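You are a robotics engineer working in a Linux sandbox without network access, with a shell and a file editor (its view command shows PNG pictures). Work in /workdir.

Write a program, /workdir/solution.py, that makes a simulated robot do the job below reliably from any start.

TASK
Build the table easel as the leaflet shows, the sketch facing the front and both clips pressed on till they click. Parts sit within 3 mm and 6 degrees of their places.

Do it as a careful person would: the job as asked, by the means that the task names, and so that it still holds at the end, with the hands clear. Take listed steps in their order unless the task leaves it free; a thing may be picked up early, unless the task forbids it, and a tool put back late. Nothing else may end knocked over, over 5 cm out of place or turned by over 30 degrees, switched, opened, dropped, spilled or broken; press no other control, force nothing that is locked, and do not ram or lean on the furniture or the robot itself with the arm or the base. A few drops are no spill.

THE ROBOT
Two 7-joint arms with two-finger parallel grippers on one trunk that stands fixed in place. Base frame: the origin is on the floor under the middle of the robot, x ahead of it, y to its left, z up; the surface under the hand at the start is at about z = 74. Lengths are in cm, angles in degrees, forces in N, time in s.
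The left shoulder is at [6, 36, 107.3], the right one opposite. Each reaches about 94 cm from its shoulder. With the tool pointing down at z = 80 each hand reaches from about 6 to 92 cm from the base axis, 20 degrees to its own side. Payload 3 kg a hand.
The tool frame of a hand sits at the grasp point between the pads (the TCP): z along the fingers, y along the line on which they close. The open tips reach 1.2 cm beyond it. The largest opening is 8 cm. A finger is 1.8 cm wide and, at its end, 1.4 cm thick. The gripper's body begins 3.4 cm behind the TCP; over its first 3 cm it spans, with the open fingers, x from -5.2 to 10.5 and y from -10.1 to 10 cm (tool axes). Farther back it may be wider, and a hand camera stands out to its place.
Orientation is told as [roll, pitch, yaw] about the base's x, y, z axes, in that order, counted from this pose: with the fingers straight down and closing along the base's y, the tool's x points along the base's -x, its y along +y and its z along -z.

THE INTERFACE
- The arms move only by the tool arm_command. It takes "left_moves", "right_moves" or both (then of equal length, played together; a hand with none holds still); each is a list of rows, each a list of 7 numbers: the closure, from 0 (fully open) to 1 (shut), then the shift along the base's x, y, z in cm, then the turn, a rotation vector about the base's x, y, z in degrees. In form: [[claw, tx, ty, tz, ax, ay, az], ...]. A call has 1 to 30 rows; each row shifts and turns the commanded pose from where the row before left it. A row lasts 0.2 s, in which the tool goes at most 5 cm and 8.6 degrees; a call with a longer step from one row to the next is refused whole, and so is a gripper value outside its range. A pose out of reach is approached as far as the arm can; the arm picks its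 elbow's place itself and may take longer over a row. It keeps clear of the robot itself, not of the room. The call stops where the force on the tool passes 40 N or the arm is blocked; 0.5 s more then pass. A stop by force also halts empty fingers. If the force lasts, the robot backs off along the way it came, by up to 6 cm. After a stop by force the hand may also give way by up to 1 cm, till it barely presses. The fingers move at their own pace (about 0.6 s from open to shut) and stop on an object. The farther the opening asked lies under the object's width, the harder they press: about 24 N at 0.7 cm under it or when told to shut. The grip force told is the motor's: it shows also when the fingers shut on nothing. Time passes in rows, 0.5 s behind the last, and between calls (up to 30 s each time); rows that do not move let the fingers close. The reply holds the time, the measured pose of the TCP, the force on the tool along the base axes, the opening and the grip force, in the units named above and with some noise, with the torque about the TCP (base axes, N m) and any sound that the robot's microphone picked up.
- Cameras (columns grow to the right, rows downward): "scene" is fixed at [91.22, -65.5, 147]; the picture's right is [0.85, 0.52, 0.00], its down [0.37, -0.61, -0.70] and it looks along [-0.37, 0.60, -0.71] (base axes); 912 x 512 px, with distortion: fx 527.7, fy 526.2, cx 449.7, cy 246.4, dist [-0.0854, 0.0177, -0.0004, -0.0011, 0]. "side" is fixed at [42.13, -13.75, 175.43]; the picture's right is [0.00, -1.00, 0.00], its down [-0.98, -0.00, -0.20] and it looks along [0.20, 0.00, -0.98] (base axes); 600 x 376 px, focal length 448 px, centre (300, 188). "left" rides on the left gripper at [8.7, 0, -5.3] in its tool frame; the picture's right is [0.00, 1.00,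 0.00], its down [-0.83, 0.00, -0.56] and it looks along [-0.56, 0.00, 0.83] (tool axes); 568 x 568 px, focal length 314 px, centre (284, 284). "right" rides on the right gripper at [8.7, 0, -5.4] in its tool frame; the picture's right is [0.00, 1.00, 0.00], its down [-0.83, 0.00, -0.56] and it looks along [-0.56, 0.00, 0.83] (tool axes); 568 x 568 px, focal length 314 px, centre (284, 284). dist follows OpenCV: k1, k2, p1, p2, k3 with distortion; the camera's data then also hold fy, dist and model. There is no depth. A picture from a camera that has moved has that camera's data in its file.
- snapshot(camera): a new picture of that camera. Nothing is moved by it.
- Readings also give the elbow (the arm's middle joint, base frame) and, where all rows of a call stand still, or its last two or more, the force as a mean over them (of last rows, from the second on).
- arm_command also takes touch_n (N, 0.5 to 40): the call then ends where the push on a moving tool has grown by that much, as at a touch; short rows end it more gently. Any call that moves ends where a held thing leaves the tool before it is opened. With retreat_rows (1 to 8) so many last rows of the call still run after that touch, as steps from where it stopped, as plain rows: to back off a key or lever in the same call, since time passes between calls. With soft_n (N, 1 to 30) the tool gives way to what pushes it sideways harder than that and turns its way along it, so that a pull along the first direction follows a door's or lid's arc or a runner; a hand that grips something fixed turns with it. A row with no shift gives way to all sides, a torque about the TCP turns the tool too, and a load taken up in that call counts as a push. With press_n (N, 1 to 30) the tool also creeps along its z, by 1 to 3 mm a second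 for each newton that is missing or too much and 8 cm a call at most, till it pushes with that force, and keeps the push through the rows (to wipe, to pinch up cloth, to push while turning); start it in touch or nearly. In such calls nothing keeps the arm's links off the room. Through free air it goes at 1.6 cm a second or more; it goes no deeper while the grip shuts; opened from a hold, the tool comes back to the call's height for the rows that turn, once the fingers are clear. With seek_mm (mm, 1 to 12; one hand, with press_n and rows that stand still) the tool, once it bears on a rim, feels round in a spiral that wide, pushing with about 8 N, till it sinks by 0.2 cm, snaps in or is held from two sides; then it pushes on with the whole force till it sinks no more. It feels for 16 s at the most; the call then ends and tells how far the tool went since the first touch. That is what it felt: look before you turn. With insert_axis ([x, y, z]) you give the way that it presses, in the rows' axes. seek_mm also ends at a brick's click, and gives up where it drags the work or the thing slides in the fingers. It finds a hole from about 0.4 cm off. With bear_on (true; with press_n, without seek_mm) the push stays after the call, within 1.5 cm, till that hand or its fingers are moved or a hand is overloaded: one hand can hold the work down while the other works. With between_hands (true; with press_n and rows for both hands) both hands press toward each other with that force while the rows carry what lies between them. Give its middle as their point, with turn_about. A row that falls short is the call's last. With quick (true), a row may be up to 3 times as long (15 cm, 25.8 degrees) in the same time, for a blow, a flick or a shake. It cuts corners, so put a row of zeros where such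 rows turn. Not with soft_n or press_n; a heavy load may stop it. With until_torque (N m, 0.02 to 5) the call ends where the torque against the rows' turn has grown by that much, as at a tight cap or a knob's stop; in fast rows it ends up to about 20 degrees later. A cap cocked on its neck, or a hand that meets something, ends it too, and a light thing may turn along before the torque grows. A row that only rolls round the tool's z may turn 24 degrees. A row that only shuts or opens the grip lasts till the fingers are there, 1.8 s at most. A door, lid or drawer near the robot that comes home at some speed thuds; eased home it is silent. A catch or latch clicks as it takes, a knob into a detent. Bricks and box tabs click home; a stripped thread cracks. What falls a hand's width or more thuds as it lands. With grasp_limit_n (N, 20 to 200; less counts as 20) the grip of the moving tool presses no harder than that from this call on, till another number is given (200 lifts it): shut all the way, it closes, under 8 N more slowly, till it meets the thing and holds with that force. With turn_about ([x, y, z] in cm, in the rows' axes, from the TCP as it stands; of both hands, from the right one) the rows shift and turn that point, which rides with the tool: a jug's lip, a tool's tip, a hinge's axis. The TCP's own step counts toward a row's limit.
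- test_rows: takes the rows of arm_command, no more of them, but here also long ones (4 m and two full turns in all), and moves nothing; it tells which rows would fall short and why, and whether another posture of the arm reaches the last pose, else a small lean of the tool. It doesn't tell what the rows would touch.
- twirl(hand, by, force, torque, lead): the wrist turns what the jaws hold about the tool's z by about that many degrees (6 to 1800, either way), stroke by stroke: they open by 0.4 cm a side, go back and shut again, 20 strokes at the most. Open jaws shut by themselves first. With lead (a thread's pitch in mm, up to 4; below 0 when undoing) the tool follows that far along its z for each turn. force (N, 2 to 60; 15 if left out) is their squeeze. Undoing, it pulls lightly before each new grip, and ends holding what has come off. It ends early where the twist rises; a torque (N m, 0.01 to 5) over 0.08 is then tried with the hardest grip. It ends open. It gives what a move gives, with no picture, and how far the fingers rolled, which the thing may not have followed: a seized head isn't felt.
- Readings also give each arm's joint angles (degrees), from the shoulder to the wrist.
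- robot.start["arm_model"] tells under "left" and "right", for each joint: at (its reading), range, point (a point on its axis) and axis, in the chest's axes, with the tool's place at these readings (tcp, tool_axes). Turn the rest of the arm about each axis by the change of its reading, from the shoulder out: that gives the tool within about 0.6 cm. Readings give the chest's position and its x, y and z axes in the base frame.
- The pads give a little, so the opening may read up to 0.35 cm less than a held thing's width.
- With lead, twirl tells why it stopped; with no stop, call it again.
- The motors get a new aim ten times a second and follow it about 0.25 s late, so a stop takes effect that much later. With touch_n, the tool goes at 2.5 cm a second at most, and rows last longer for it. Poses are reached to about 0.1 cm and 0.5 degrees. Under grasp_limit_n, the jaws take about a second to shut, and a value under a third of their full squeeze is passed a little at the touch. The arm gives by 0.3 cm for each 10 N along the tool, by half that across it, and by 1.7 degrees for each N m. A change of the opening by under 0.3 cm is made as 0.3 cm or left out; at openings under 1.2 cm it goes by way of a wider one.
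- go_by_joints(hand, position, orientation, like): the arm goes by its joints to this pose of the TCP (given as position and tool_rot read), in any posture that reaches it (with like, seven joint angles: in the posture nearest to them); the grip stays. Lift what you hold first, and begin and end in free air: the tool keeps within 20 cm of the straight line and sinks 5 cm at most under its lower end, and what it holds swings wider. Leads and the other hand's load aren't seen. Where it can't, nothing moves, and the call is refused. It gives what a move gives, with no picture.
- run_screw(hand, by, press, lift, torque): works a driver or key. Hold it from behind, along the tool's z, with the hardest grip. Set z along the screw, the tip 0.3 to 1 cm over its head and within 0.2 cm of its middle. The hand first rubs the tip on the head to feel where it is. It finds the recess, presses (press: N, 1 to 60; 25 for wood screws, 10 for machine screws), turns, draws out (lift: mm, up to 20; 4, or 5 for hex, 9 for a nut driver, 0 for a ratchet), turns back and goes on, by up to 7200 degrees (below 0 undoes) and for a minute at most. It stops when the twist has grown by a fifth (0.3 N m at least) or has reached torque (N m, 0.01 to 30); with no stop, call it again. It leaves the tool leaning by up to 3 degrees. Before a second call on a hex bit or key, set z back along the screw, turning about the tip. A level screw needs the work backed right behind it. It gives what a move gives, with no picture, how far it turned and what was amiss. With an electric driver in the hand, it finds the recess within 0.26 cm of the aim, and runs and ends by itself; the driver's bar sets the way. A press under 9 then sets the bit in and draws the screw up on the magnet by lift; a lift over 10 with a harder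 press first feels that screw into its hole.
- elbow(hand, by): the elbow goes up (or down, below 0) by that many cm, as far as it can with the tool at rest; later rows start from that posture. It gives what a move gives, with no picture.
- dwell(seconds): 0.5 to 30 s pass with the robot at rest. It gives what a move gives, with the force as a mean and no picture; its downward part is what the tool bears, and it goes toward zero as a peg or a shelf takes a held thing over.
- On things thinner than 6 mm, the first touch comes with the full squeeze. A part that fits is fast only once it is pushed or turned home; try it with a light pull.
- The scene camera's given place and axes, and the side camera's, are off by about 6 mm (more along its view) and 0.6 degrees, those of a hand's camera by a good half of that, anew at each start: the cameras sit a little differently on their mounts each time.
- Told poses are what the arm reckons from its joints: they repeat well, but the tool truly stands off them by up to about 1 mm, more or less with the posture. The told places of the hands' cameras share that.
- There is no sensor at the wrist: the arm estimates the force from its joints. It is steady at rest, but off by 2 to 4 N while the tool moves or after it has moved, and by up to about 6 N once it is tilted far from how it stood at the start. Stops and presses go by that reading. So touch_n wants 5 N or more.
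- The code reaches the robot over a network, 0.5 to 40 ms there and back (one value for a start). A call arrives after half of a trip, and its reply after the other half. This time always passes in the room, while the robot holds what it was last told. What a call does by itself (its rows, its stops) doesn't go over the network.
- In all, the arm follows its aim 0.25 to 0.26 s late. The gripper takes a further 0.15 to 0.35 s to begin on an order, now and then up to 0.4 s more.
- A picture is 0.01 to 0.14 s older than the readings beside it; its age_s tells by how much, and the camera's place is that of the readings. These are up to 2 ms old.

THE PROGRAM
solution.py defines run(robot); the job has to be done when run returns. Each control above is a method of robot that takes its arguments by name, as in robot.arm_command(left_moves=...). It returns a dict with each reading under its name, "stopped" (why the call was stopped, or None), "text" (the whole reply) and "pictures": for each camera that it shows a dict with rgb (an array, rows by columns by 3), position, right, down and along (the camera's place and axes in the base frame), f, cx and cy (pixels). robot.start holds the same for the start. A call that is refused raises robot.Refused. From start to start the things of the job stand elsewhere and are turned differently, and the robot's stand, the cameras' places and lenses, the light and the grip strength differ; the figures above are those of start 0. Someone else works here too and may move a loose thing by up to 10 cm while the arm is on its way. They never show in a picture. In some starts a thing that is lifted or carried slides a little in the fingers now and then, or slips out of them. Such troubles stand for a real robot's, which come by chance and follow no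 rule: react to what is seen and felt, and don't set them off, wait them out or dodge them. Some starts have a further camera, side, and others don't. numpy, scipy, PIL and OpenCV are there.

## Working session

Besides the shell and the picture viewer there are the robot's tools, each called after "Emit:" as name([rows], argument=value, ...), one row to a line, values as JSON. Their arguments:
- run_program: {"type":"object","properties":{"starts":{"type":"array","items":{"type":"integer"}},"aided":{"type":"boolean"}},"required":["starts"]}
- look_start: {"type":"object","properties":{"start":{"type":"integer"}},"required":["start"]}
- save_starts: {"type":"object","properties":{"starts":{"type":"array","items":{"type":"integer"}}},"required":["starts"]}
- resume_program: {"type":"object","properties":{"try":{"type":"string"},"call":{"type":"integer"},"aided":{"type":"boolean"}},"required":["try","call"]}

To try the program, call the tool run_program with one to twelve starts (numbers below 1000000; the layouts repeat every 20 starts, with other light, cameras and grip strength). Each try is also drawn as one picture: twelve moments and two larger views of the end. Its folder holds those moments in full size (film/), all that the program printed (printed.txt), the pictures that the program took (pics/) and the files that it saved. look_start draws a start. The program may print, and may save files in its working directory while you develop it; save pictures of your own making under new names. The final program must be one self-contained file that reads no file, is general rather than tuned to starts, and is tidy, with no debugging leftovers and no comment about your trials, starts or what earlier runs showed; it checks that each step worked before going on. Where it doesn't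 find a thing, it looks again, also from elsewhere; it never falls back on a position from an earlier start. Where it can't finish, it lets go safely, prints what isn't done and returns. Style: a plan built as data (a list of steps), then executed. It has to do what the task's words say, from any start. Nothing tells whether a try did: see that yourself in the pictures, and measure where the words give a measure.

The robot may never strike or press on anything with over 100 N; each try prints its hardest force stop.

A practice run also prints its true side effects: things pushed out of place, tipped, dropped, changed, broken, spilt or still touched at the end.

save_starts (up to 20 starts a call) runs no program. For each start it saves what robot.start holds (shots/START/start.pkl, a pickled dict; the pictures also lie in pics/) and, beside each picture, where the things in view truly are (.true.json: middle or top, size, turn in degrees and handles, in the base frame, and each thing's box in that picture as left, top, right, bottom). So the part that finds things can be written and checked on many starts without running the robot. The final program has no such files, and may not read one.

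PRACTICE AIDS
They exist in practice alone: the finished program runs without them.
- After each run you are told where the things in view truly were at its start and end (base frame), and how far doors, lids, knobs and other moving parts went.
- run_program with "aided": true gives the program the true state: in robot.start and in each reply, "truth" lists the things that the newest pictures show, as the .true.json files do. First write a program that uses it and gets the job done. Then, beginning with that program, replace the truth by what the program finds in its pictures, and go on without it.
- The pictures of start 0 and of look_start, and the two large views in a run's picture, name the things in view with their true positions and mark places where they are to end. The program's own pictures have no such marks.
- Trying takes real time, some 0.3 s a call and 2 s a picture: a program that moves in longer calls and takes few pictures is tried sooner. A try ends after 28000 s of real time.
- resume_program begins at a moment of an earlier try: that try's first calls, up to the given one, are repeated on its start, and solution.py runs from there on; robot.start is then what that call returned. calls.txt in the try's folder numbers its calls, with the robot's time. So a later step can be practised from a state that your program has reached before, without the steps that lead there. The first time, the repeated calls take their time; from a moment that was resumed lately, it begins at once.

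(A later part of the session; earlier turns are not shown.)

```bash
cd /workdir && cat src/a_geometry.py src/b_parts.py src/c_view.py
```

```text
"""Builds the table easel: sides, rails, ledge, board, clips and cup, in the leaflet's order.

The hand cameras find the parts by colour, then fit the edges of their models. Every part is
measured again in the fingers, against its seat, before it is put in, and checked afterwards.
Lengths are in cm and poses are 4 x 4 matrices.
"""
import contextlib
import functools
import itertools
from collections import Counter, namedtuple

import cv2
import numpy as np
from scipy import ndimage
from scipy.spatial import cKDTree
from scipy.spatial.distance import cdist
from scipy.spatial.transform import Rotation

# ---------------------------------------------------------------------------- poses

X, Y, Z = np.eye(3)
TOOL_DOWN = np.diag([-1.0, 1.0, -1.0])


def pose(position=(0, 0, 0), axes=np.eye(3)):
    result = np.eye(4)
    result[:3, :3], result[:3, 3] = axes, position
    return result


def turn(axis, degrees):
    return Rotation.from_rotvec(np.radians(degrees) * np.asarray(axis, float)).as_matrix()


def inverse(frame):
    return pose(-frame[:3, :3].T @ frame[:3, 3], frame[:3, :3].T)


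def apply(frame, points):
    return np.asarray(points, float) @ frame[:3, :3].T + frame[:3, 3]


def shifted(frame, shift):
    return pose(frame[:3, 3] + shift, frame[:3, :3])


def from_twist(twist):
    """Pose from a shift and a rotation vector in radians."""
    return pose(twist[:3], Rotation.from_rotvec(twist[3:]).as_matrix())


def to_twist(frame):
    return np.r_[frame[:3, 3], Rotation.from_matrix(frame[:3, :3]).as_rotvec()]


def rigid(frame):
    """The same pose, rid of the rounding errors that repeated products pile up."""
    return from_twist(to_twist(frame))


def difference(a, b):
    """Distance in cm and angle in degrees between two poses."""
    twist = to_twist(inverse(a) @ b)
    return np.linalg.norm(twist[:3]), np.degrees(np.linalg.norm(twist[3:]))


def unit(vector):
    return vector / np.maximum(np.linalg.norm(vector, axis=-1, keepdims=True), 1e-9)


# ---------------------------------------------------------------------------- solids

BLOCK_EDGES = [(i, i | bit) for bit in (1, 2, 4) for i in range(8) if not i & bit]
BLOCK_FACES = [[i for i in range(8) if bool(i & bit) == far] for bit in (4, 2, 1) for far in (False, True)]


def block(x, y, z):
    """The eight corners of a box with the given ranges."""
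    return np.array(list(itertools.product(x, y, z)), float)


def taper(x, y, z, top_x=None, top_y=None):
    """A block whose second z face has other ranges than its first."""
    corners = block(x, y, z)
    corners[1::2] = block(top_x or x, top_y or y, z)[1::2]
    return corners


def carved(x, y, height, pockets):
    """Blocks of a slab with pockets, each given as (x range, y range, height of its floor)."""
    blocks = []
    cuts = sorted({*x, *(v for pocket in pockets for v in pocket[0])})
    for strip in zip(cuts, cuts[1:]):
        start = y[0]
        for _, span, floor in sorted((p for p in pockets if p[0][0] < np.mean(strip) < p[0][1]),
                                     key=lambda p: p[1]):
            blocks += [block(strip, (start, span[0]), (0, height)), block(strip, span, (0, floor))]
            start = span[1]
        blocks.append(block(strip, (start, y[1]), (0, height)))
    return [b for b in blocks if np.ptp(b, axis=0).min() > 1e-6]


def around(middle, width):
    return middle - width / 2, middle + width / 2


class Solid:
    """A union of convex blocks."""

    def __init__(self, blocks):
        self.blocks = np.array(blocks)
        faces = self.blocks[:, BLOCK_FACES]
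        normals = unit(np.cross(faces[:, :, 3] - faces[:, :, 0], faces[:, :, 2] - faces[:, :, 1]))
        outward = faces.mean(2) - self.blocks.mean(1)[:, None]
        self.normals = normals * np.sign((normals * outward).sum(-1, keepdims=True))
        self.offsets = (self.normals * faces.mean(2)).sum(-1)
        self.corners = self.blocks.reshape(-1, 3)
        self.low, self.high = self.corners.min(0), self.corners.max(0)
        self.middle = (self.low + self.high) / 2
        self.radius = np.linalg.norm(self.high - self.low) / 2

    def distance(self, points):
        """A lower bound of each point's distance from the solid, negative inside."""
        beyond = np.asarray(points) @ self.normals.reshape(-1, 3).T - self.offsets.ravel()
        return beyond.reshape(*beyond.shape[:-1], *self.offsets.shape).max(-1).min(-1)

    def hit(self, origin, rays):
        """Where each ray first enters the solid, in lengths of that ray."""
        slope = rays @ self.normals.reshape(-1, 3).T
        slope[np.abs(slope) < 1e-9] = 1e-9
        at = (self.offsets.ravel() - self.normals.reshape(-1, 3) @ origin) / slope
        enter = np.where(slope < 0, at, -np.inf).reshape(len(rays), -1, 6).max(-1)
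        leave = np.where(slope > 0, at, np.inf).reshape(len(rays), -1, 6).min(-1)
        return np.where((leave - enter > 5e-4) & (enter > 0), enter, np.inf).min(-1)

    def skin(self, spacing):
        """Points on the outer surface and their normals."""
        points, normals = [], []
        for corners, face_normals in zip(self.blocks, self.normals):
            for face, normal in zip(BLOCK_FACES, face_normals):
                a, b, c, d = corners[face]
                u, v = ((np.arange(n) + 0.5) / n for n in
                        np.ceil(np.linalg.norm([b - a, c - a], axis=1) / spacing))
                u, v = (w.reshape(-1, 1) for w in np.meshgrid(u, v))
                grid = (a * (1 - u) + b * u) * (1 - v) + (c * (1 - u) + d * u) * v
                grid = grid[self.distance(grid + 0.01 * normal) > 0]
                points.append(grid)
                normals.append(np.tile(normal, (len(grid), 1)))
        return np.vstack(points), np.vstack(normals)

    def creases(self):
        """The straight edges of the surface, as pairs of ends, and the way in which each one juts out."""
        angles = (np.arange(16) + 0.5) * np.pi / 8
        lines = {}
        for corners in self.blocks:
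            for i, j in BLOCK_EDGES:
                way = unit(corners[j] - corners[i])
                length = np.linalg.norm(corners[j] - corners[i])
                cuts = np.unique(np.clip((self.corners - corners[i]) @ way, 0, length).round(5))
                u = unit(np.cross(way, np.eye(3)[np.abs(way).argmin()]))
                ring = 0.01 * (np.outer(np.cos(angles), u) + np.outer(np.sin(angles), np.cross(way, u)))
                for a, b in zip(cuts, cuts[1:]):
                    inside = self.distance(corners[i] + way * (a + b) / 2 + ring) < 0
                    if inside.sum() not in (0, 7, 8, 9, 16):
                        at, jut = corners[i] @ way, -unit(ring[inside].sum(0)) * (inside.sum() < 8)
                        key = tuple(np.r_[way, corners[i] - at * way, jut].round(4) + 0.0)
                        lines.setdefault(key, []).append([at + a, at + b])
        edges, juts = [], []
        for key, spans in lines.items():
            merged = []
            for a, b in sorted(spans):
                if merged and a <= merged[-1][1] + 1e-3:
                    merged[-1][1] = max(merged[-1][1], b)
                else:
                    merged.append([a, b])
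            edges += [np.array(key[3:6]) + np.outer(span, key[:3]) for span in merged]
            juts += [key[6:]] * len(merged)
        return np.array(edges), np.array(juts)

    def outline(self, spacing):
        """Points along all edges and over the faces, for clearance tests."""
        edges = [np.linspace(a, b, int(np.linalg.norm(b - a) / spacing) + 2) for a, b in self.creases()[0]]
        return np.vstack(edges + [self.skin(2 * spacing)[0]])


def flipped(blocks, height):
    return [b[[1, 0, 3, 2, 5, 4, 7, 6]] * (1, 1, -1) + (0, 0, height) for b in blocks]


def mirrored(blocks):
    return blocks + [b[[2, 3, 0, 1, 6, 7, 4, 5]] * (1, -1, 1) for b in blocks]


# ---------------------------------------------------------------------------- the kit

class Kind:
    """A sort of part. Its origin is under its middle; x runs to the easel's right, y to its back."""

    def __init__(self, name, colour, blocks, symmetry=1, sheet=None, rounding=0.04):
        self.name, self.colour, self.solid, self.rounding = name, colour, Solid(blocks), rounding
        self.edges, self.juts = self.solid.creases()
        self.skin, self.skin_normals = self.solid.skin(0.5)
        self.papered = np.zeros(len(self.skin), bool)
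        if sheet is not None:
            self.edges = np.vstack([self.edges, sheet[[(0, 1), (1, 5), (5, 4), (4, 0)]]])
            self.juts = np.vstack([self.juts, np.zeros((4, 3))])
            self.papered = Solid([sheet]).distance(self.skin) < 0
        self.outline = self.solid.outline(0.5)
        self.twins = [pose(axes=turn(Z, 360 * i / symmetry)) for i in range(symmetry)]

    def inset(self, edges, normals):
        """How far from the sharp edges the rounded ones appear, along these normals to the lines of sight."""
        jut = np.sqrt(2) * (self.juts[edges] * normals).sum(1)
        return self.rounding * np.where(np.abs(jut) > 1, np.sign(jut) - jut, -0.3 * jut)


THICK = around(0, 0.9)
BASE = Kind("base", "red wood", carved(around(0, 24), around(0, 15), 2.0, [
    (around(-8.5, 1.0), around(0, 12.1), 0.8),
    (around(3.5, 1.0), around(0, 12.1), 0.8),
    (around(9.2, 3.7), around(3.0, 3.7), 0.8)]), rounding=0.1)
SIDE = Kind("side", "pale wood", [
    block(THICK, (-6, -5.5), (0, 4.3)),
    block(THICK, (-5.5, 3.6), (0, 3.6)),
    taper(THICK, (-2.35, 3.6), (3.6, 13.6), top_y=(0.4, 3.6)),
    taper(THICK, (0.4, 1.7), (13.6, 15), top_y=(0.785, 1.7)),
    block(THICK, (2.7, 3.6), (13.6, 15)),
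    block(THICK, (3.6, 4.3), (0, 4.6)),
    block(THICK, (4.3, 5.3), (0, 3.2)),
    block(THICK, (5.3, 6), (0, 4.6))])
RAIL = Kind("rail", "pale wood", flipped(carved(around(0, 16), THICK, 2.8, [
    (around(x, 1.02), THICK, 1.4) for x in (-6, 6)]), 2.8), symmetry=2)
LEDGE = Kind("ledge", "red wood", flipped(carved(around(0, 19), around(0, 2.9), 1.6, [
    (around(x, 1.06), around(0, 2.9), 1.0) for x in (-6, 6)]), 1.6)
    + [b + (0, 0, 1.6) for b in carved(around(0, 19), (-1.45, 0.55), 0.7, [
        (around(0, 18.05), (-1.1, 0.2), 0.0)])])
BOARD = Kind("board", "brown wood", carved(around(0, 19), around(0, 0.6), 15.5, [
    (around(x, 3.2), around(0, 0.6), 15.0) for x in (-5.5, 5.5)]),
    sheet=block(around(0, 17.1), (-0.33, -0.29), (1.5, 14.45)), rounding=0.02)
CLIP = Kind("clip", "red", flipped(carved(around(0, 3), around(0, 1.3), 2.6, [
    (around(0, 3), around(0, 0.7), 1.2)]), 2.6), symmetry=2, rounding=0.12)
CUP = Kind("cup", "blue", carved(around(0, 3.6), around(0, 3.6), 6.0, [
    (around(0, 3.1), around(0, 3.1), 0.3)]), symmetry=4)
RACK = Kind("rack", "dark wood", carved(around(0, 17), around(0, 25), 1.8, [
    *((around(x, 1.04), around(5, 12.2), 0.6) for x in (-4, 4)),
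    *((around(0, 16.2), around(y, 1.04), 0.8) for y in (-5, -10))]))
HOLDER = Kind("holder", "dark wood", carved(around(0, 20), around(0, 12), 2.0, [
    (around(0, 19.2), around(4, 0.74), 0.5)]) + [block(around(0, 14), around(-3.2, 0.6), (2, 4))])

# What the stands are made to hold, and where.
STORED = {
    RACK: [(SIDE, pose((x, 5, 0.6))) for x in (-4, 4)] + [(RAIL, pose((0, y, 0.8))) for y in (-5, -10)],
    HOLDER: [(BOARD, pose((0, 4, 0.5)))] + [(CLIP, pose((x, -3.2, 2.6))) for x in (-4, 4)],
}


# ---------------------------------------------------------------------------- things and pictures

TABLE = 74.0
# Shades of each material: logarithms of red to green, blue to green and brightness, against the table's.
SHADES = {
    "table": [(0, 0, 0), (0, 0, -0.6), (0.04, 0.02, 0.25)],
    "paper": [(0.18, 0.05, 0.7), (0.18, 0.03, 0.2), (0.17, 0.03, -0.5), (0.14, 0, -1.3)],
    "red wood": [(0.55, -0.15, -0.2), (0.48, -0.06, -0.1), (0.4, 0.02, 0.1), (0.32, 0.08, 0.35),
                 (0.55, -0.2, -1.0), (0.68, -0.2, -1.2), (0.45, -0.2, -1.3)],
    "pale wood": [(0.34, -0.18, 0.3), (0.36, -0.25, -0.1), (0.38, -0.33, -0.4), (0.36, -0.35, -0.9)],
    "brown wood": [(0.39, -0.12, 0), (0.4, -0.24, -0.6), (0.31, -0.09, -0.45), (0.39, -0.29, -0.95)],
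    "dark wood": [(0.34, -0.05, -0.2), (0.35, -0.1, -0.6), (0.35, -0.2, -0.9), (0.33, -0.18, -1.3)],
    "red": [(0.62, 0.12, 0.3), (0.78, 0.08, 0.1), (0.93, 0.03, -0.1), (1.08, 0, -0.2), (1.25, -0.05, -0.3),
            (0.9, -0.15, -0.9), (1.08, -0.18, -1.0), (1.27, -0.2, -1.0)],
    "blue": [(-0.03, 0.27, -0.1), (-0.15, 0.38, -0.4), (-0.33, 0.47, -0.7), (-0.28, 0.32, -1.1), (-0.2, 0.17, -1.6)],
}
SHADE_SPREAD = np.float32([0.06, 0.06, 0.35])


class Thing:
    """One part and where it is believed to be: on its own, or in a hand."""

    def __init__(self, kind, frame):
        self.kind, self.frame, self.hand, self.grip = kind, frame, None, None
        self.setbacks = []

    @property
    def pose(self):
        return self.hand.tool @ self.frame if self.hand else self.frame

    def middle(self):
        return apply(self.pose, self.kind.solid.middle)

    def pass_to(self, hand):
        self.frame, self.hand = inverse(hand.tool) @ self.pose if hand else self.pose, hand


GRIPPER = Solid([
    taper((-3.2, 3.2), (-10.3, 10.3), (-11, -3.4), top_x=(-2.1, 2.1)),
    block((-5.3, -2), (-1.6, 1.6), (-8.3, -4.5)),
    block((7.3, 11.2), (-1.4, 1.4), (-8.4, -4.4)),
    taper((2, 5), (-0.6, 0.6), (-10.2, -6.6), top_x=(7, 9)),
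    block((-4.5, 4.5), (-4.5, 4.5), (-22, -11)),
    block((-3.2, 3.2), (-8.6, 8.6), (-16, -11))])
PALM = Solid([block((-2.2, 2.4), (-11, 11), (-6, -3.2))])


@functools.cache
def fingers(gap, margin=0.0):
    y, m = gap / 2, margin
    return Solid(mirrored([block((-0.9 - m, 0.9 + m), (y - m, y + 1.4 + m), (-1.0 - m, 1.2 + m)),
                           taper((-1.05 - m, 1.05 + m), (y + 1.0 - m, y + 2.6 + m), (-3.6, -1.0),
                                 top_x=(-0.9 - m, 0.9 + m), top_y=(y + 0.6 - m, y + 1.5 + m))]))


def camera_pose(picture):
    axes = np.c_[picture["right"], picture["down"], picture["along"]]
    return pose(picture["position"], Rotation.from_matrix(axes).as_matrix())


class View:
    """A picture from a hand's camera."""

    def __init__(self, picture, hand):
        self.hand, self.f = hand, picture["f"]
        self.centre = np.array([picture["cx"], picture["cy"]]) - 0.5
        self.rgb = np.asarray(picture["rgb"], np.float32)
        self.tool = pose(hand.tool[:3, 3], (camera_pose(picture) @ inverse(hand.told_mount))[:3, :3])
        self.partner_tool = hand.partner.tool
        self.fingers, self.partner_fingers = (fingers(round(each.gap, 1), 0.12) for each in (hand, hand.partner))
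        logs = np.log(cv2.GaussianBlur(self.rgb, (0, 0), 0.8) + 8)
        self.shades = logs @ np.float32([[1, 0, 1 / 3], [-1, -1, 1 / 3], [0, 1, 1 / 3]])
        self.likenesses = None

    def camera(self):
        return self.tool @ self.hand.mount

    def project(self, points):
        return self.centre + self.f * points[..., :2] / np.maximum(points[..., 2:], 0.5)

    def rays(self, pixels):
        return np.concatenate([(pixels - self.centre) / self.f, np.ones_like(pixels[..., :1])], axis=-1)

    def contains(self, pixels, border=5):
        return ((pixels > border) & (pixels < np.array(self.rgb.shape[1::-1]) - 1 - border)).all(-1)

    def likeness(self, colour):
        """How much each pixel looks like this material, from 0 to 1."""
        if self.likenesses is None:
            shades = ((self.shades - self.hand.table_shade) / SHADE_SPREAD).reshape(-1, 3)
            square, odds = (shades * shades) @ np.ones(3, np.float32), {}
            for name, typical in SHADES.items():
                nearest = np.min([t @ t - shades @ (2 * t) for t in np.float32(typical) / SHADE_SPREAD], axis=0)
                odds[name] = (1 + (square + nearest).reshape(self.rgb.shape[:2]) / 5) ** -4
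            best = np.max(list(odds.values()), axis=0) + 1e-3
            self.likenesses = {name: value / best for name, value in odds.items()}
        return self.likenesses[colour]

    def edges_near(self, pixels, normals, reach, colour, inside):
        """The offsets and strengths of the strongest edges on the line across each point."""
        steps = np.arange(-reach - 3, reach + 4)
        lines = pixels[:, None] + steps[:, None] * normals[:, None]
        along = (normals @ [[0, 1], [-1, 0]])[:, None]
        profile = sum(sample(self.rgb, lines + k * along) for k in (-1.5, 0, 1.5)) / 3
        slope = np.linalg.norm(profile[:, 3:-1] - profile[:, 1:-3], axis=-1)
        before, here, after = slope[:, :-2], slope[:, 1:-1], slope[:, 2:]
        peak = (here >= before) & (here > after) & self.contains(lines[:, 3:-3], 1)
        offsets = steps[3:-3] + 0.5 * (before - after) / np.minimum(before - 2 * here + after, -1e-3) * peak
        contrast = (here / (8 + 0.08 * np.linalg.norm(profile[:, 3:-3], axis=-1))) ** 2
        like = sample(self.likeness(colour), lines)
        strengths = peak * contrast / (1 + contrast)
        for side, within in zip((like[:, :-6] + like[:, 1:-5], like[:, 5:-1] + like[:, 6:]), inside):
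            strengths = strengths * np.where(within[:, None], 0.3 + 0.35 * side, 1 - 0.15 * side)
        best = np.argsort(-strengths, axis=1)[:, :3 + reach // 4]
        return np.take_along_axis(offsets, best, 1), np.take_along_axis(strengths, best, 1)


def sample(image, pixels):
    """The image's values at a two-dimensional array of pixel places."""
    return cv2.remap(image, pixels.astype(np.float32), None, cv2.INTER_LINEAR)


def first_hit(solids, rays):
    """Where rays from the camera first meet one of these solids, each given with its pose in the camera."""
    first, ways = np.full(len(rays), np.inf), unit(rays)
    for solid, frame in solids:
        centre = apply(frame, solid.middle)
        near = centre @ centre - (ways @ centre) ** 2 < solid.radius ** 2
        if near.any():
            first[near] = np.minimum(first[near], solid.hit(inverse(frame)[:3, 3], rays[near] @ frame[:3, :3]))
    return first
```

```bash
cd /workdir && cat src/d_fit.py src/e_find.py
```

```text
# ---------------------------------------------------------------------------- fitting edges

EDGE_ERROR = 0.012
TRUST = 2.0
# The shifts and turns that some parts are free to make in their seats. The others sway with the sides.
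PLAY = {SIDE: ((0.05, 0.06, 0.04), (0.4, 2.0, 0.4)), BOARD: ((0.3, 0.2, 0.05), (1.0, 0.4, 0.4)),
        CLIP: ((0.3, 0.1, 0.06), 1.0)}


class Unknown:
    """A small motion of something about a frame, with the value and the spread expected of it."""

    def __init__(self, frame, shift, degrees, expected=np.zeros(6), start=np.zeros(6)):
        self.frame, self.expected, self.twist = frame, expected, start
        self.spread = np.r_[np.broadcast_to(shift, 3), np.radians(np.broadcast_to(degrees, 3))]

    def motion(self):
        return self.frame @ from_twist(self.twist) @ inverse(self.frame)


def at_rest(thing, shift, degrees):
    """A part may have slid and turned on what it stands on; a thin one may lean in its slot."""
    if np.abs(thing.pose[2, :3]).max() < 0.985:
        return loose(thing, shift, degrees)
    if thing.pose[2, 2] < 0.5:
        return Unknown(pose(thing.middle()), (shift, shift, 0.05), (0.3, 0.3, degrees))
    leaning = np.where(thing.kind.solid.high[1::-1] < 0.7, min(degrees, 2), 0.12)
    return Unknown(thing.pose, (shift, shift, 0.04), (*leaning, degrees))


def in_fingers(thing, shift, degrees, start=np.zeros(6)):
    """A part may slide along the pads and turn about their middle, but it stays flat against them."""
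    pads, rock = pose(0.3 * Z), thing.grip.rock
    flat = to_twist(inverse(thing.frame @ thing.grip.tool @ pads) @ pads) * (0, 1, 0, 1, 0, 1)
    return Unknown(pads, (shift, 0.1, shift), (rock, degrees, rock), flat + start, start)


def in_seat(thing, seat):
    """A part has a little play about its seat."""
    back = min((to_twist(inverse(thing.pose) @ seat @ twin) for twin in thing.kind.twins), key=np.linalg.norm)
    sway = 0.05 + 0.02 * (seat[2, 3] - TABLE)
    return Unknown(thing.pose, *PLAY.get(thing.kind, ((sway, 0.06, 0.04), 0.4)), back)


def loose(thing, shift, degrees):
    return Unknown(pose(thing.middle(), thing.pose[:3, :3]), shift, degrees)


# For every point: how the unknowns move it, the offsets and strengths of the picture's edges near it, the
# pixels in a centimetre, the edge that it lies on, and the direction in the part along which it measures.
EdgePoints = namedtuple("EdgePoints", "slopes offsets strengths scale edges ways")


def joined(rows):
    return EdgePoints(*map(np.concatenate, zip(*(points for _, points in rows)))) if rows else None


class Fit:
    """Moves things, and if asked the cameras, till their edges lie on those of the pictures.

    `unknowns` maps each thing, hand (for its camera's mount) or view (for the arm's error in
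    that picture) to an Unknown. Things that ride on another one name it in `carried`.
    """

    def __init__(self, views, unknowns, scene, carried=None):
        self.views, self.unknowns, self.carried = views, unknowns, carried or {}
        self.things = [key for key in unknowns if isinstance(key, Thing)]
        self.things += [thing for thing in self.carried if thing not in unknowns]
        self.scene = list(dict.fromkeys(self.things + list(scene)))
        self.columns = {key: slice(6 * i, 6 * i + 6) for i, key in enumerate(unknowns)}
        self.spread = np.concatenate([u.spread for u in unknowns.values()] + [[]])

    def motion(self, key):
        return self.unknowns[key].motion() if key in self.unknowns else np.eye(4)

    def frames(self, view):
        """The tool's frame and the world's, as this view's camera has them."""
        tool = inverse(self.motion(view.hand) @ view.hand.mount)
        return tool, tool @ inverse(view.tool @ self.motion(view))

    def parent(self, thing, view):
        """The frame in which a thing's pose is kept, as this view's camera has it."""
        tool, world = self.frames(view)
        if thing.hand:
            return tool if thing.hand is view.hand else world @ view.partner_tool
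        return world @ self.motion(self.carried.get(thing))

    def seen_pose(self, thing, view):
        return self.parent(thing, view) @ self.motion(thing) @ thing.frame

    def slopes(self, thing, view, points, pull):
        """How each unknown moves the picture of these points along `pull`."""
        tool, world = self.frames(view)
        movers = [(thing, self.parent(thing, view), 1), (view.hand, tool, -1)]
        if thing.hand is not view.hand:
            movers += [(view, tool, -1), (self.carried.get(thing), world, 1)]
        slopes = np.zeros((len(points), len(self.spread)))
        for key, parent, sign in movers:
            if key in self.unknowns:
                frame = parent @ self.unknowns[key].frame
                arm = points - apply(frame, self.unknowns[key].twist[:3])
                slopes[:, self.columns[key]] = sign * np.c_[pull @ frame[:3, :3],
                                                            np.cross(arm, pull) @ frame[:3, :3]]
        return slopes

    def hiders(self, view):
        tool, world = self.frames(view)
        return [(thing.kind.solid, self.seen_pose(thing, view)) for thing in self.scene] + [
            (PALM, tool), (view.fingers, tool), (GRIPPER, world @ view.partner_tool),
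            (view.partner_fingers, world @ view.partner_tool)]

    def visible(self, view, points):
        """Which of these points, given in the camera's frame, are in the picture and not hidden."""
        keep = (points[:, 2] > 2) & view.contains(view.project(points))
        keep[keep] = first_hit(self.hiders(view), points[keep]) > 0.997
        return keep

    def samples(self, view, thing, spacing):
        """Visible points on a thing's edges: place, pixel, edge normal in the picture, edge number."""
        ends = apply(self.seen_pose(thing, view), thing.kind.edges)
        numbers = np.flatnonzero(ends[:, :, 2].max(1) > 2)
        ends = ends[numbers]
        lengths = np.linalg.norm(np.diff(view.project(ends), axis=1)[:, 0], axis=1)
        counts = np.clip((lengths - 2) / spacing, 0, 60).round().astype(int)
        edge = np.repeat(np.arange(len(ends)), counts)
        part = (np.arange(len(edge)) - np.repeat(counts.cumsum() - counts, counts) + 1) / (counts[edge] + 1)
        way = ends[edge, 1] - ends[edge, 0]
        points = ends[edge, 0] + part[:, None] * way
        pixels = view.project(points)
        along = unit(view.project(points + 1e-3 * way) - pixels)
        keep = self.visible(view, points)
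        return points[keep], pixels[keep], along[keep] @ [[0, 1], [-1, 0]], numbers[edge[keep]]

    def measure(self, reach, spacing, apart):
        """The edge points of each thing in each picture."""
        rows = []
        for view in self.views:
            for thing in self.things:
                points, pixels, normals, edges = self.samples(view, thing, spacing)
                keep = uncrowded(pixels, normals, apart)
                points, pixels, normals, edges = points[keep], pixels[keep], normals[keep], edges[keep]
                if len(points) < 3:
                    continue
                pull = np.c_[normals, -(normals * points[:, :2]).sum(1) / points[:, 2]] * view.f / points[:, 2:]
                frame = self.seen_pose(thing, view)
                inside = [np.isfinite(thing.kind.solid.hit(
                    inverse(frame)[:3, 3], view.rays(pixels + side * normals) @ frame[:3, :3])) for side in (-2, 2)]
                offsets, strengths = view.edges_near(pixels, normals, reach, thing.kind.colour, inside)
                scale, ways = np.linalg.norm(pull, axis=1), unit(pull) @ frame[:3, :3]
                offsets -= (scale * thing.kind.inset(edges, ways))[:, None]
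                rows.append((thing, EdgePoints(self.slopes(thing, view, points, pull), offsets, strengths,
                                               scale, edges, ways)))
        return rows

    def twists(self):
        return np.concatenate([u.twist for u in self.unknowns.values()])

    def step(self, change):
        for key, unknown in self.unknowns.items():
            unknown.twist = unknown.twist + change[self.columns[key]]

    def settle(self, data, change, widths):
        """Robust least squares from `change` on, each point drawn to its best edge nearby.

        The points of one edge may all be a little out together, as its look depends on the light.
        """
        slopes, offsets, strengths, scale, edges, _ = data
        rows, firsts = np.arange(len(slopes)), np.flatnonzero(np.diff(edges, prepend=-1))
        twists = np.concatenate([u.twist - u.expected for u in self.unknowns.values()])
        for width in widths:
            misses = offsets - (slopes @ change)[:, None]
            weights = strengths * np.exp(-0.5 * (misses / width) ** 2)
            best = weights.argmax(1)
            weight = TRUST * weights[rows, best] / max(width, 1.0) ** 2
            both, bias = np.c_[slopes, offsets[rows, best]], EDGE_ERROR * scale
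            common = np.add.reduceat(both * (weight * bias)[:, None], firsts)
            sums = (both.T * weight) @ both - (common.T / (1 + np.add.reduceat(weight * bias ** 2, firsts))) @ common
            normal = sums[:-1, :-1] + np.diag(self.spread ** -2)
            change = np.linalg.solve(normal, sums[:-1, -1] - twists / self.spread ** 2)
        return change, weights[rows, best].sum() - 0.5 * (((twists + change) / self.spread) ** 2).sum()

    def search(self, reach):
        """Tries many motions within the expected spread and takes the best."""
        data = joined(self.measure(reach, 7, 0))
        if data is None:
            return self
        slopes, offsets, strengths = data[:3]
        width = max(1.5, reach / 9)
        table = (strengths[:, :, None] * np.exp(
            -0.5 * ((offsets[:, :, None] - np.arange(-reach - 1, reach + 2)) / width) ** 2)).max(1)
        table[:, [0, -1]] = 0
        trials = np.random.default_rng(0).normal(size=(2500, len(self.spread))) * self.spread
        trials[0] = 0
        cells = np.clip(np.rint(trials @ slopes.T) + reach + 1, 0, 2 * reach + 2).astype(int)
        scores = table[np.arange(len(table)), cells].sum(1)
        seeds = trials[np.r_[0, np.argsort(-scores)[:14]]]
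        widths = np.geomspace(1.5 * width, 1.1, 8)
        self.step(max((self.settle(data, seed, widths) for seed in seeds), key=lambda found: found[1])[0])
        return self

    def refine(self, rounds=((6, 2.5), (4, 1.2))):
        for reach, width in rounds:
            data = joined(self.measure(reach, 4, 3.5))
            if data is not None:
                self.step(self.settle(data, np.zeros(len(self.spread)), np.geomspace(width, 0.8, 5))[0])
        return self

    def support(self, wary=True):
        """For each thing, the share of its edge points that the pictures confirm, and their number.

        If wary, the edges across each axis count on their own too: a bar's long edges can't outvote its ends then.
        """
        rows, result = self.measure(4, 4, 3.5), dict.fromkeys(self.things, (0.0, 0))
        for thing in self.things:
            data = joined([row for row in rows if row[0] is thing])
            if data is not None:
                found, weights = (data.strengths * (np.abs(data.offsets) < 1.2)).max(1) > 0.25, data.ways ** 2
                by_axis = (found @ weights + 6 * found.mean()) / (weights.sum(0) + 6)
                result[thing] = min(found.mean(), by_axis.min() + 0.2 if wary else 1), len(found)
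                self.detail = getattr(self, "detail", {}) | {thing: (found.mean(), by_axis)}  # dev
        return result

    def colouring(self, thing):
        """How well the pictures show a thing's own colours on its faces, from 0 to 1."""
        kind, total, weight = thing.kind, 0.0, 1e-9
        for view in self.views:
            frame = self.seen_pose(thing, view)
            points = apply(frame, kind.skin)
            area = -(kind.skin_normals @ frame[:3, :3].T * unit(points)).sum(1) / (points ** 2).sum(1)
            keep = np.flatnonzero(area > 0)
            keep = keep[self.visible(view, points[keep])]
            if len(keep):
                own, paper = (sample(view.likeness(colour), view.project(points[keep])[None])[0]
                              for colour in (kind.colour, "paper"))
                total += np.where(kind.papered[keep], paper, own) @ area[keep]
                weight += area[keep].sum()
        return total / weight

    def quality(self, thing):
        share, count = self.support()[thing]
        return share * count / (count + 4) * self.colouring(thing)

    def commit(self):
        for thing in self.things:
            thing.frame = rigid(self.motion(self.carried.get(thing)) @ self.motion(thing) @ thing.frame)
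        for key, unknown in self.unknowns.items():
            if isinstance(key, View):
                key.tool = key.tool @ unknown.motion()
            elif not isinstance(key, Thing):
                key.mount = unknown.motion() @ key.mount
            unknown.twist = np.zeros(6)
        return self


def uncrowded(pixels, normals, apart):
    """Leaves out the points that have another, parallel edge so near that the two blur together."""
    keep = np.ones(len(pixels), bool)
    if apart and len(pixels):
        i, j = cKDTree(pixels).query_pairs(apart + 1.5, output_type="ndarray").T
        across = np.abs(((pixels[i] - pixels[j]) * normals[i]).sum(1))
        crowded = (np.abs((normals[i] * normals[j]).sum(1)) > 0.9) & (across > 0.7) & (across < apart)
        keep[i[crowded]] = keep[j[crowded]] = False
    return keep


# ---------------------------------------------------------------------------- finding things

CELL = 0.4
FACES_UP = [np.eye(3), turn(X, 90), turn(X, -90), turn(X, 180), turn(Y, 90), turn(Y, -90)]


def table_shade(views):
    """The table's shade in one camera: that of the greenest part of what lies before the robot."""
    cells = np.array(list(itertools.product(range(40, 90), range(-35, 35), [TABLE])))
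    shades = []
    for view in views:
        points = apply(inverse(view.camera()), cells)
        shades.append(sample(view.shades, view.project(points[Fit([], {}, []).visible(view, points)])[None])[0])
    shades = np.vstack(shades)
    shade = np.median(shades[shades[:, 0] < np.percentile(shades[:, 0], 30)], axis=0)
    return np.median(shades[np.abs(shades - shade)[:, :2].max(1) < 0.07], axis=0)


def resting(kind):
    """The different ways in which a part can lie on a level top, each with its middle over the origin."""
    ways = []
    for axes in FACES_UP:
        size = np.abs(axes) @ (kind.solid.high - kind.solid.low)
        same = any(np.allclose(axes[2] @ twin[:3, :3], way[2, :3]) for way in ways for twin in kind.twins)
        if size[2] < 4 * size[:2].min() and not same:
            ways.append(pose(Z * size[2] / 2 - axes @ kind.solid.middle, axes))
    return ways


def ways_up(kind, upright):
    """The same with those that look alike, as far as the part lies (0) or stands on its head (-1) in them."""
    return [way @ twin for way in resting(kind) for twin in kind.twins if round(way[2, 2]) == upright]


def tipped(kind, way):
    """A way up; for a small part also the same on one of its edges, from which it drops back when it is let go."""
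    tips = itertools.product((X, Y), (14, -14)) if kind.solid.radius < 5 else ()
    frames = [pose(axes=turn(*tip)) @ way for tip in tips]
    return [way] + [shifted(frame, -Z * apply(frame, kind.solid.corners)[:, 2].min()) for frame in frames]


def dropped_flat(kind, frame):
    """The pose in which a part comes to rest when it is let go on one of its edges."""
    up = frame[:3, :3] @ np.round(frame[2, :3])
    edge = min(apply(frame, kind.solid.corners), key=lambda corner: corner[2])
    return pose(edge, Rotation.align_vectors([Z], [up])[0].as_matrix()) @ pose(-edge) @ frame


def apart(kind, a, b):
    """How far a part's corners lie apart in two poses; a turn that leaves it looking the same doesn't count."""
    corners = block(*zip(kind.solid.low, kind.solid.high))
    return min(np.linalg.norm(apply(a @ twin, corners) - apply(b, corners), axis=1).max() for twin in kind.twins)


def nearest_twin(kind, a, b):
    """Of the turns that leave a part looking the same, the one that takes pose a nearest to b."""
    return min(kind.twins, key=lambda twin: difference(a @ twin, b)[1])


def crowded(thing, scene, share):
    """Whether more than this share of a thing would lie in the bulk of another one."""
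    for other in scene:
        points = apply(inverse(other.pose) @ thing.pose, thing.kind.skin[::7])
        if other.hand is None and (other.kind.solid.distance(points) < 0.05).mean() > share:
            return True
    return False


class Chart:
    """What several pictures show on level planes over the table, as far as no known thing hides it."""

    def __init__(self, views, scene, x=(18, 116), y=(-70, 62)):
        self.views, self.scene = views, scene
        self.cells = np.stack(np.meshgrid(np.arange(*x, CELL), np.arange(*y, CELL), [0.0], indexing="ij"), -1)[:, :, 0]
        self.depths = []
        for view in views:
            pixels = np.stack(np.meshgrid(*(np.arange(0.0, n, 4) for n in view.rgb.shape[1::-1])), -1)
            depth = first_hit(Fit([], {}, scene).hiders(view), view.rays(pixels).reshape(-1, 3))
            depth = np.minimum(depth, 500).reshape(pixels.shape[:2]).astype(np.float32)
            self.depths.append(cv2.erode(depth, np.ones((3, 3))))

    def agreed(self, colour, height):
        """How well the pictures agree that each cell at this height is of this material.

        Bare table speaks more against it than another colour does, which may be something in front.
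        """
        logs, count = -0.5, 0.25
        for view, depth in zip(self.views, self.depths):
            points = apply(inverse(view.camera()), self.cells + Z * height)
            pixels = view.project(points)
            seen = view.contains(pixels) & (points[..., 2] > 2) & (points[..., 2] < sample(depth, pixels / 4) + 1)
            likeness = np.maximum(view.likeness(colour), 0.3 - 0.22 * view.likeness("table"))
            logs, count = logs + seen * sample(np.log(likeness), pixels), count + seen
        return np.exp(logs / count)

    def guesses(self, kind, ways, floors, count):
        """The poses at which the part's footprint best matches its colour."""
        found = []
        for way, floor in itertools.product(ways, floors):
            middle = apply(way, kind.solid.middle)
            layer = self.agreed(kind.colour, floor + middle[2]).astype(np.float32)
            half = int((kind.solid.radius + 2) / CELL)
            for yaw in range(0, 360, 4):
                placed = pose(axes=turn(Z, yaw)) @ way
                scores = cv2.filter2D(layer, -1, footprint(kind, placed, half), borderType=cv2.BORDER_REPLICATE)
                peaks = np.argwhere((scores == cv2.dilate(scores, np.ones((7, 7)))) & (scores > 0.12))
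                for i, j in sorted(peaks, key=lambda at: -scores[tuple(at)])[:4]:
                    found.append((scores[i, j], shifted(placed, self.cells[i, j] + Z * floor)))
        best = []
        for _, frame in sorted(found, key=lambda entry: -entry[0]):
            if (all(apart(kind, frame, other) > 0.25 * kind.solid.radius for other in best)
                    and not crowded(Thing(kind, frame), self.scene, 0.3)):
                best.append(frame)
            if len(best) == count:
                break
        return best

    def backdrop(self):
        """Points that fill the leaflets leaning at the back, the wall's distance, and the bare table's cells."""
        patches, _ = ndimage.label(ndimage.binary_erosion(self.agreed("table", TABLE) > 0.62))
        central = patches[:, np.abs(self.cells[0, :, 1]) < 25]
        bare = np.isin(patches, np.flatnonzero(np.bincount(central.ravel()) * CELL ** 2 > 20)) & (patches > 0)
        pale = cv2.blur(np.float32(self.agreed("paper", TABLE) > 0.4), (5, 11)) > 0.5
        xs, ys = self.cells[:, 0, 0], self.cells[0, :, 1]
        rows = np.flatnonzero(bare.sum(0) * CELL > 5)
        fronts = np.full(len(ys), np.inf)
        for row in rows:
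            ground = np.flatnonzero(bare[:, row])
            behind = np.flatnonzero(pale[:, row] & (xs > xs[ground[5]] + 25))
            fronts[row] = xs[behind[0] if len(behind) else ground[-1]]
        wall = np.percentile(fronts[rows], 92)
        fronts = ndimage.minimum_filter(ndimage.grey_opening(ndimage.median_filter(fronts, 31), 31), 9) - 0.6
        for x, y, _ in (point for thing in self.scene for point in apply(thing.pose, thing.kind.outline[::5])):
            fronts[np.abs(ys - y) < 2] = np.maximum(fronts[np.abs(ys - y) < 2], x + 0.5)
        points = [(x, y, TABLE + z) for y, front in zip(ys[::4], fronts[::4]) if front < wall - 5
                  for z in np.arange(0, 29, 1.6) for x in np.arange(front + z / 1.65, min(front + 22, wall), 2.5)]
        return np.reshape(points, (-1, 3)), wall, self.cells[bare][:, :2]


def footprint(kind, frame, half):
    """Weights for matching: positive under the part, negative in a ring around it."""
    under = np.zeros((2 * half + 1,) * 2, np.uint8)
    for corners in apply(frame, kind.solid.blocks):
        hull = cv2.convexHull(np.rint(16 * (corners[:, 1::-1] / CELL + half)).astype(np.int32))
        cv2.fillConvexPoly(under, hull, 1, shift=4)
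    away = cv2.distanceTransform(1 - under, cv2.DIST_L2, 3) * CELL
    ring = (away > 0.5) & (away < 1.8)
    return np.float32(under / under.sum() - ring / ring.sum())


def mount_error(hand, cm, degrees):
    return Unknown(pose(hand.mount[:3, 3]), cm, degrees)


def pixels_for(cm, thing, views):
    """How many pixels this length takes up at the thing, in the nearest picture."""
    return int(np.clip(max(cm * v.f / np.linalg.norm(v.camera()[:3, 3] - thing.middle()) for v in views), 8, 30))


def recognise(kind, guesses, views, scene, load=(), hands=(), askew=False):
    """Fits a part with its load at each guessed pose; gives the best quality and its fit.

    The cameras of the given hands are adjusted too. A part that may be askew is free to tip and rise.
    """
    best = 0.0, None
    for frame in guesses:
        thing = Thing(kind, frame)
        if askew:
            for cm, degrees in ((1.0, 10), (0.6, 6)):
                Fit(views, {thing: loose(thing, cm, degrees)}, scene).search(30).refine().commit()
        unknowns = {thing: (loose if askew else at_rest)(thing, 0.7, min(15, 30 / kind.solid.radius))}
        unknowns.update({hand: mount_error(hand, 0.35, 0.3) for hand in hands})
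        riders = {Thing(rider, frame @ seat): thing for rider, seat in load}
        fit = Fit(views, unknowns, scene, riders).search(pixels_for(2.2, thing, views)).refine()
        if not crowded(Thing(kind, fit.motion(thing) @ thing.frame), scene, 0.4):
            best = max(best, (fit.quality(thing), fit), key=lambda entry: entry[0])
    return best
```

```bash
cd /workdir && cat src/f_arm.py src/g_room.py
```

```text
# ---------------------------------------------------------------------------- arms

WIDEST = 8.0
EASY_POSTURE = np.array([10.0, 10.0, 0.0, 115.0, 0.0, 55.0, -45.0])


class Trouble(Exception):
    """A step did not go as planned."""


def reading_pose(reading, name):
    axes = Rotation.from_euler("xyz", reading[name + "_tool_rot"], degrees=True).as_matrix()
    return pose(reading[name + "_position"], axes @ TOOL_DOWN)


def between(a, b, part):
    """The pose that lies this part of the way from a to b."""
    spin = Rotation.from_matrix(b[:3, :3] @ a[:3, :3].T).as_rotvec()
    return pose(a[:3, 3] + part * (b[:3, 3] - a[:3, 3]), Rotation.from_rotvec(part * spin).as_matrix() @ a[:3, :3])


def divided(path, cm, degrees):
    """The path after its first pose, in steps no longer than these."""
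    steps = []
    for a, b in zip(path, path[1:]):
        far, angle = difference(a, b)
        count = int(max(far / cm, angle / degrees)) + 1
        steps += [between(a, b, (i + 1) / count) for i in range(count)]
    return steps


class Chain:
    """The joints of one arm. Works on many postures at once."""

    def __init__(self, model, chest):
        self.at = np.array(model["at"])
        self.low, self.high = np.array(model["range"]).T
        self.points = apply(chest, model["point"])
        self.axes = unit(np.array(model["axis"]) @ chest[:3, :3].T)
        self.tool = chest @ pose(model["tcp"], Rotation.from_matrix(np.transpose(model["tool_axes"])).as_matrix())

    def forward(self, postures):
        """Tool poses, and a point and the axis of every joint."""
        angles = np.radians(postures - self.at)
        frame = np.tile(np.eye(4), (len(angles), 1, 1))
        points, axes = [], []
        for angle, point, axis in zip(angles.T, self.points, self.axes):
            points.append(frame[:, :3, :3] @ point + frame[:, :3, 3])
            axes.append(frame[:, :3, :3] @ axis)
            joint = np.tile(np.eye(4), (len(angles), 1, 1))
            joint[:, :3, :3] = Rotation.from_rotvec(angle[:, None] * axis).as_matrix()
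            joint[:, :3, 3] = point - joint[:, :3, :3] @ point
            frame = frame @ joint
        return frame @ self.tool, np.stack(points, 1), np.stack(axes, 1)

    def solve(self, targets, seeds=None, margin=7.0):
        """Postures with the elbow up for these tool poses, and which of them are reached."""
        targets = np.asarray(targets)
        low, high = self.low + margin, self.high - margin
        low[3] = 38.0
        postures = self.guess(targets) if seeds is None else np.array(seeds, float)
        for step in range(40):
            postures = np.clip(postures, low, high)
            tools, points, axes = self.forward(postures)
            spin = Rotation.from_matrix(targets[:, :3, :3] @ tools[:, :3, :3].transpose(0, 2, 1)).as_rotvec()
            miss = np.c_[targets[:, :3, 3] - tools[:, :3, 3], 25 * spin]
            size = np.linalg.norm(miss, axis=1)
            if size.max() < 0.02 and step > 3:
                break
            slopes = np.concatenate([np.cross(axes, tools[:, None, :3, 3] - points), 25 * axes], axis=2)
            drift = np.radians(EASY_POSTURE - postures) * (0, 0, 0.2, 0, 0, 0, 0) * (step < 25)
            wanted = miss * np.minimum(1, 15 / (size + 1e-9))[:, None] - np.einsum("nj,njk->nk", drift, slopes)
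            normal = slopes.transpose(0, 2, 1) @ slopes + 3 * np.eye(6)
            postures = postures + np.degrees(drift + (slopes @ np.linalg.solve(normal, wanted[:, :, None]))[:, :, 0])
        return postures, size < 0.15

    def guess(self, targets):
        """The easy posture, swung toward each target and with the hand rolled to suit it."""
        postures = np.tile(EASY_POSTURE, (len(targets), 1))
        way = targets[:, :3, 3] - 20 * targets[:, :3, 2] - self.points[0]
        postures[:, 0] = np.degrees(np.arctan2(way[:, 1], way[:, 0])) * np.sign(self.axes[0, 2])
        tools, _, axes = self.forward(postures)
        spin = Rotation.from_matrix(targets[:, :3, :3] @ tools[:, :3, :3].transpose(0, 2, 1)).as_quat()
        roll = 2 * np.degrees(np.arctan2((spin[:, :3] * axes[:, 6]).sum(1), spin[:, 3]))
        postures[:, 6] += (roll + 180) % 360 - 180
        return postures


class Hand:
    """One arm with its gripper and camera."""

    def __init__(self, robot, name, readings):
        self.robot, self.name, self.readings = robot, name, readings
        chest = pose(readings["chest position"], np.transpose(readings["chest axes"]))
        self.chain = Chain(readings["arm_model"][name], chest)
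        self.outward = np.sign(self.chain.points[0, 1])
        picture = robot.snapshot(camera=name)["pictures"][name]
        self.told_mount = inverse(self.tool) @ camera_pose(picture)
        self.mount = self.told_mount.copy()
        self.closure = max(0.0, 1 - self.gap / WIDEST)
        self.aim = self.tool
        self.partner = self.table_shade = None
        self.clicked = False

    @property
    def tool(self):
        return reading_pose(self.readings, self.name)

    @property
    def gap(self):
        return self.readings[self.name + "_finger_gap"]

    @property
    def posture(self):
        return np.array(self.readings[self.name + "_joint angles"])

    @property
    def force(self):
        return np.array(self.readings[self.name + "_wrist_force"])

    def call(self, control, **arguments):
        try:
            reply = getattr(self.robot, control)(**arguments)
        except self.robot.Refused as refusal:
            raise Trouble(f"the robot refused a call: {refusal}") from refusal
        self.readings.update(reply)
        self.clicked |= any(sound in str(reply.get("heard")) for sound in ("snap", "click"))
        if "heard" in reply:  # dev
            note("heard", reply["heard"])
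        return reply

    def rows(self, path):
        rows = []
        for a, b in zip([self.aim] + path, path):
            spin = Rotation.from_matrix(b[:3, :3] @ a[:3, :3].T).as_rotvec(degrees=True)
            rows.append([float(v) for v in (self.closure, *(b[:3, 3] - a[:3, 3]), *spin)])
        return rows

    def can_follow(self, path):
        """Asks the robot whether its joints and its other arm allow this path."""
        rows = self.rows(path[::-(len(path) // 30 + 1)][::-1])
        return "fall short" not in self.call("test_rows", **{self.name + "_moves": rows})["text"]

    def move(self, *waypoints, pace=4.5, settle=0, **options):
        """Goes through these tool poses; tells whether a touch, if one was to be felt for, ended the move."""
        rows = self.rows(divided([self.aim, *waypoints], pace, 8.0) + [waypoints[-1]] * settle)
        for first in range(0, len(rows), 30):
            reply = self.call("arm_command", **{self.name + "_moves": rows[first:first + 30]}, **options)
            if reply["stopped"]:
                break
        far, angle = difference(waypoints[-1], self.tool)
        self.aim = between(waypoints[-1], self.tool, 1 if reply["stopped"] or far > 0.4 or angle > 1.5 else 0.25)
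        if reply["stopped"] and ("touch_n" not in options or "left the tool" in reply["stopped"]):
            raise Trouble(reply["stopped"])
        return bool(reply["stopped"])

    def creep(self, goal, touch_n=7):
        """A short, slow move that also makes up for what the arm has fallen short so far."""
        self.aim = between(self.aim, self.tool, 0.3)
        return self.move(goal, pace=0.15, settle=1, touch_n=touch_n)

    def stay(self, rows=1, **options):
        reply = self.call("arm_command", **{self.name + "_moves": [[float(self.closure)] + [0.0] * 6] * rows}, **options)
        if options or reply["stopped"]:
            self.aim = self.tool
        return reply

    def open_to(self, gap):
        self.closure = float(np.clip(1 - gap / WIDEST, 0, 1))
        return self.stay()

    def look(self):
        return View(self.robot.snapshot(camera=self.name)["pictures"][self.name], self)

    def tool_for_camera(self, position, pitch, yaw):
        """The tool pose with the camera at this place; at pitch 34 it looks straight down."""
        axes = turn(Z, yaw) @ turn(Y, pitch) @ TOOL_DOWN
        return pose(np.asarray(position, float) - axes @ self.mount[:3, 3], axes)


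# ---------------------------------------------------------------------------- keeping clear

GRIPPER_POINTS = GRIPPER.outline(1.0)
BALL = 6.5
ROOMY = 1.5


def arm_balls(chain, posture):
    """The middles of balls that cover the wrist and the forearm."""
    (tool,), (points,), (axes,) = chain.forward(posture[None])
    wrist, forearm = points[4], unit(points[3] - points[4])
    spots = [wrist + along * forearm + across * axes[5] for along in (0, 9) for across in (-5, 0, 5)]
    return np.array(spots + [wrist + 18 * forearm, wrist + 27 * forearm, points[3], apply(tool, -20 * Z)])


@functools.cache
def finger_points(gap):
    return fingers(gap).outline(0.4)


def arm_points(chain, posture, tool, gap):
    """Points over a whole arm, for the other one to keep clear of."""
    ball = BALL * unit(Solid([block((-1, 1), (-1, 1), (-1, 1))]).skin(0.5)[0])
    return np.vstack([apply(tool, GRIPPER_POINTS), apply(tool, finger_points(round(gap, 1))),
                      *(middle + ball for middle in arm_balls(chain, posture))])


class Room:
    """What a hand and its load must keep clear of: the table, the wall and a cloud of points."""

    def __init__(self, points, wall, grace=0.0):
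        self.points, self.wall, self.grace = points, wall, grace

    def plus(self, *clouds):
        return Room(np.vstack([self.points, *clouds]), self.wall, self.grace)

    def eased(self):
        """The same room with narrower margins, so that a plan under way is not given up for a hair's breadth."""
        return Room(self.points, self.wall, 0.12)

    def clearance(self, solid, frame, enough=3.0):
        """The distance of a solid at this pose from everything, as far as it is less than enough."""
        corners = apply(frame, solid.corners)
        near = self.points
        for axis, low, high in zip((2, 1, 0), corners.min(0)[::-1] - enough, corners.max(0)[::-1] + enough):
            near = near[(near[:, axis] > low) & (near[:, axis] < high)]
        return min(corners[:, 2].min() - TABLE + 0.1, self.wall - 1.5 - corners[:, 0].max(),
                   solid.distance(apply(inverse(frame), near)).min(initial=enough))

    def arm_clearance(self, chain, posture):
        balls = arm_balls(chain, posture)
        near = self.points[self.points[:, 2] > balls[:, 2].min() - BALL - 3]
        nearest = cdist(balls, near).min() if len(near) else np.inf
        return min(nearest, balls[:, 2].min() - TABLE, self.wall - balls[:, 0].max()) - BALL

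    def spare(self, tool, gap, load=None):
        """The clearances of the gripper's body, the fingers and the load: a solid and its pose in the tool."""
        return np.array([self.clearance(GRIPPER, tool), self.clearance(fingers(round(gap, 1)), tool),
                         self.clearance(load[0], tool @ load[1]) if load else 3])

    def way_out(self, tool, legs, gap, load=None):
        """Follows legs, each a direction and a length, and goes on along the last until there is room.

        Gives the cost of the way's narrowness and the poses at its bends and its end.
        """
        tightest, path = self.spare(tool, gap, load), []
        least = np.array([0.3, 0.12, min(-0.2, tightest[2] - 0.1)]) - self.grace
        for direction, length in legs:
            last = len(path) == len(legs) - 1
            for far in np.arange(0, 24 + 25 * self.grace if last else length, 1.5):
                spare = self.spare(shifted(tool, far * direction), gap, load)
                tightest = np.minimum(tightest, spare)
                if (tightest < least).any():
                    return np.inf, None
                if last and far >= length and spare.min() >= ROOMY:
                    cost = np.maximum((ROOMY, 0.45, -1) - tightest, 0) ** 2 @ (0.6, 6, 0)
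                    return cost, path + [shifted(tool, far * direction)]
            tool = shifted(tool, length * direction)
            path.append(tool)
        return np.inf, None

    def routes(self, hand, goal, gap, load=None):
        """Tool poses along ways to a goal that keep clear: low and direct ones first, then some that dodge."""
        chain, start = hand.chain, hand.tool
        (last,), (reached,) = chain.solve([goal], margin=2.0)
        at_ends = [self.spare(end, gap, load) - 0.4 for end in (start, goal)]
        arm_needs = min(0, self.arm_clearance(chain, hand.posture) - 0.4)
        dodges = (0 * Y, 16 * hand.outward * Y, -10 * start[:3, 2], 10 * hand.outward * Y - 10 * X)
        for margin, dodge in itertools.product((2.5, 1.0), dodges) if reached else ():
            for height in (0, *np.arange(min(start[2, 3], goal[2, 3]) + 4, 130, 4)):
                raised = [shifted(end, Z * max(height - end[2, 3], 0)) for end in (shifted(start, dodge), goal)]
                corners = [hand.posture, *chain.solve(raised, [hand.posture, last], margin=2.0)[0], last]
                postures = np.vstack([np.linspace(a, b, int(np.abs(b - a).max() / 2) + 2)[1:]
                                      for a, b in zip(corners, corners[1:])])
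                tools = chain.forward(postures)[0]
                needed = np.minimum(margin, np.minimum(*(
                    spare + 0.1 * np.linalg.norm(tools[:, :3, 3] - end[:3, 3], axis=1)[:, None]
                    for spare, end in zip(at_ends, (start, goal)))))
                if all((self.spare(tool, gap, load) >= least).all() and self.arm_clearance(chain, posture) > arm_needs
                       for tool, posture, least in zip(tools, postures, needed)):
                    yield thinned([start, *tools[:-1], goal])
                    break


def thinned(path):
    """As few of a path's poses as leave each step within one row."""
    kept = [path[0]]
    for here, after in zip(path[1:], path[2:]):
        far, angle = difference(kept[-1], after)
        if far > 4.2 or angle > 7.8:
            kept.append(here)
    return kept[1:] + [path[-1]]
```

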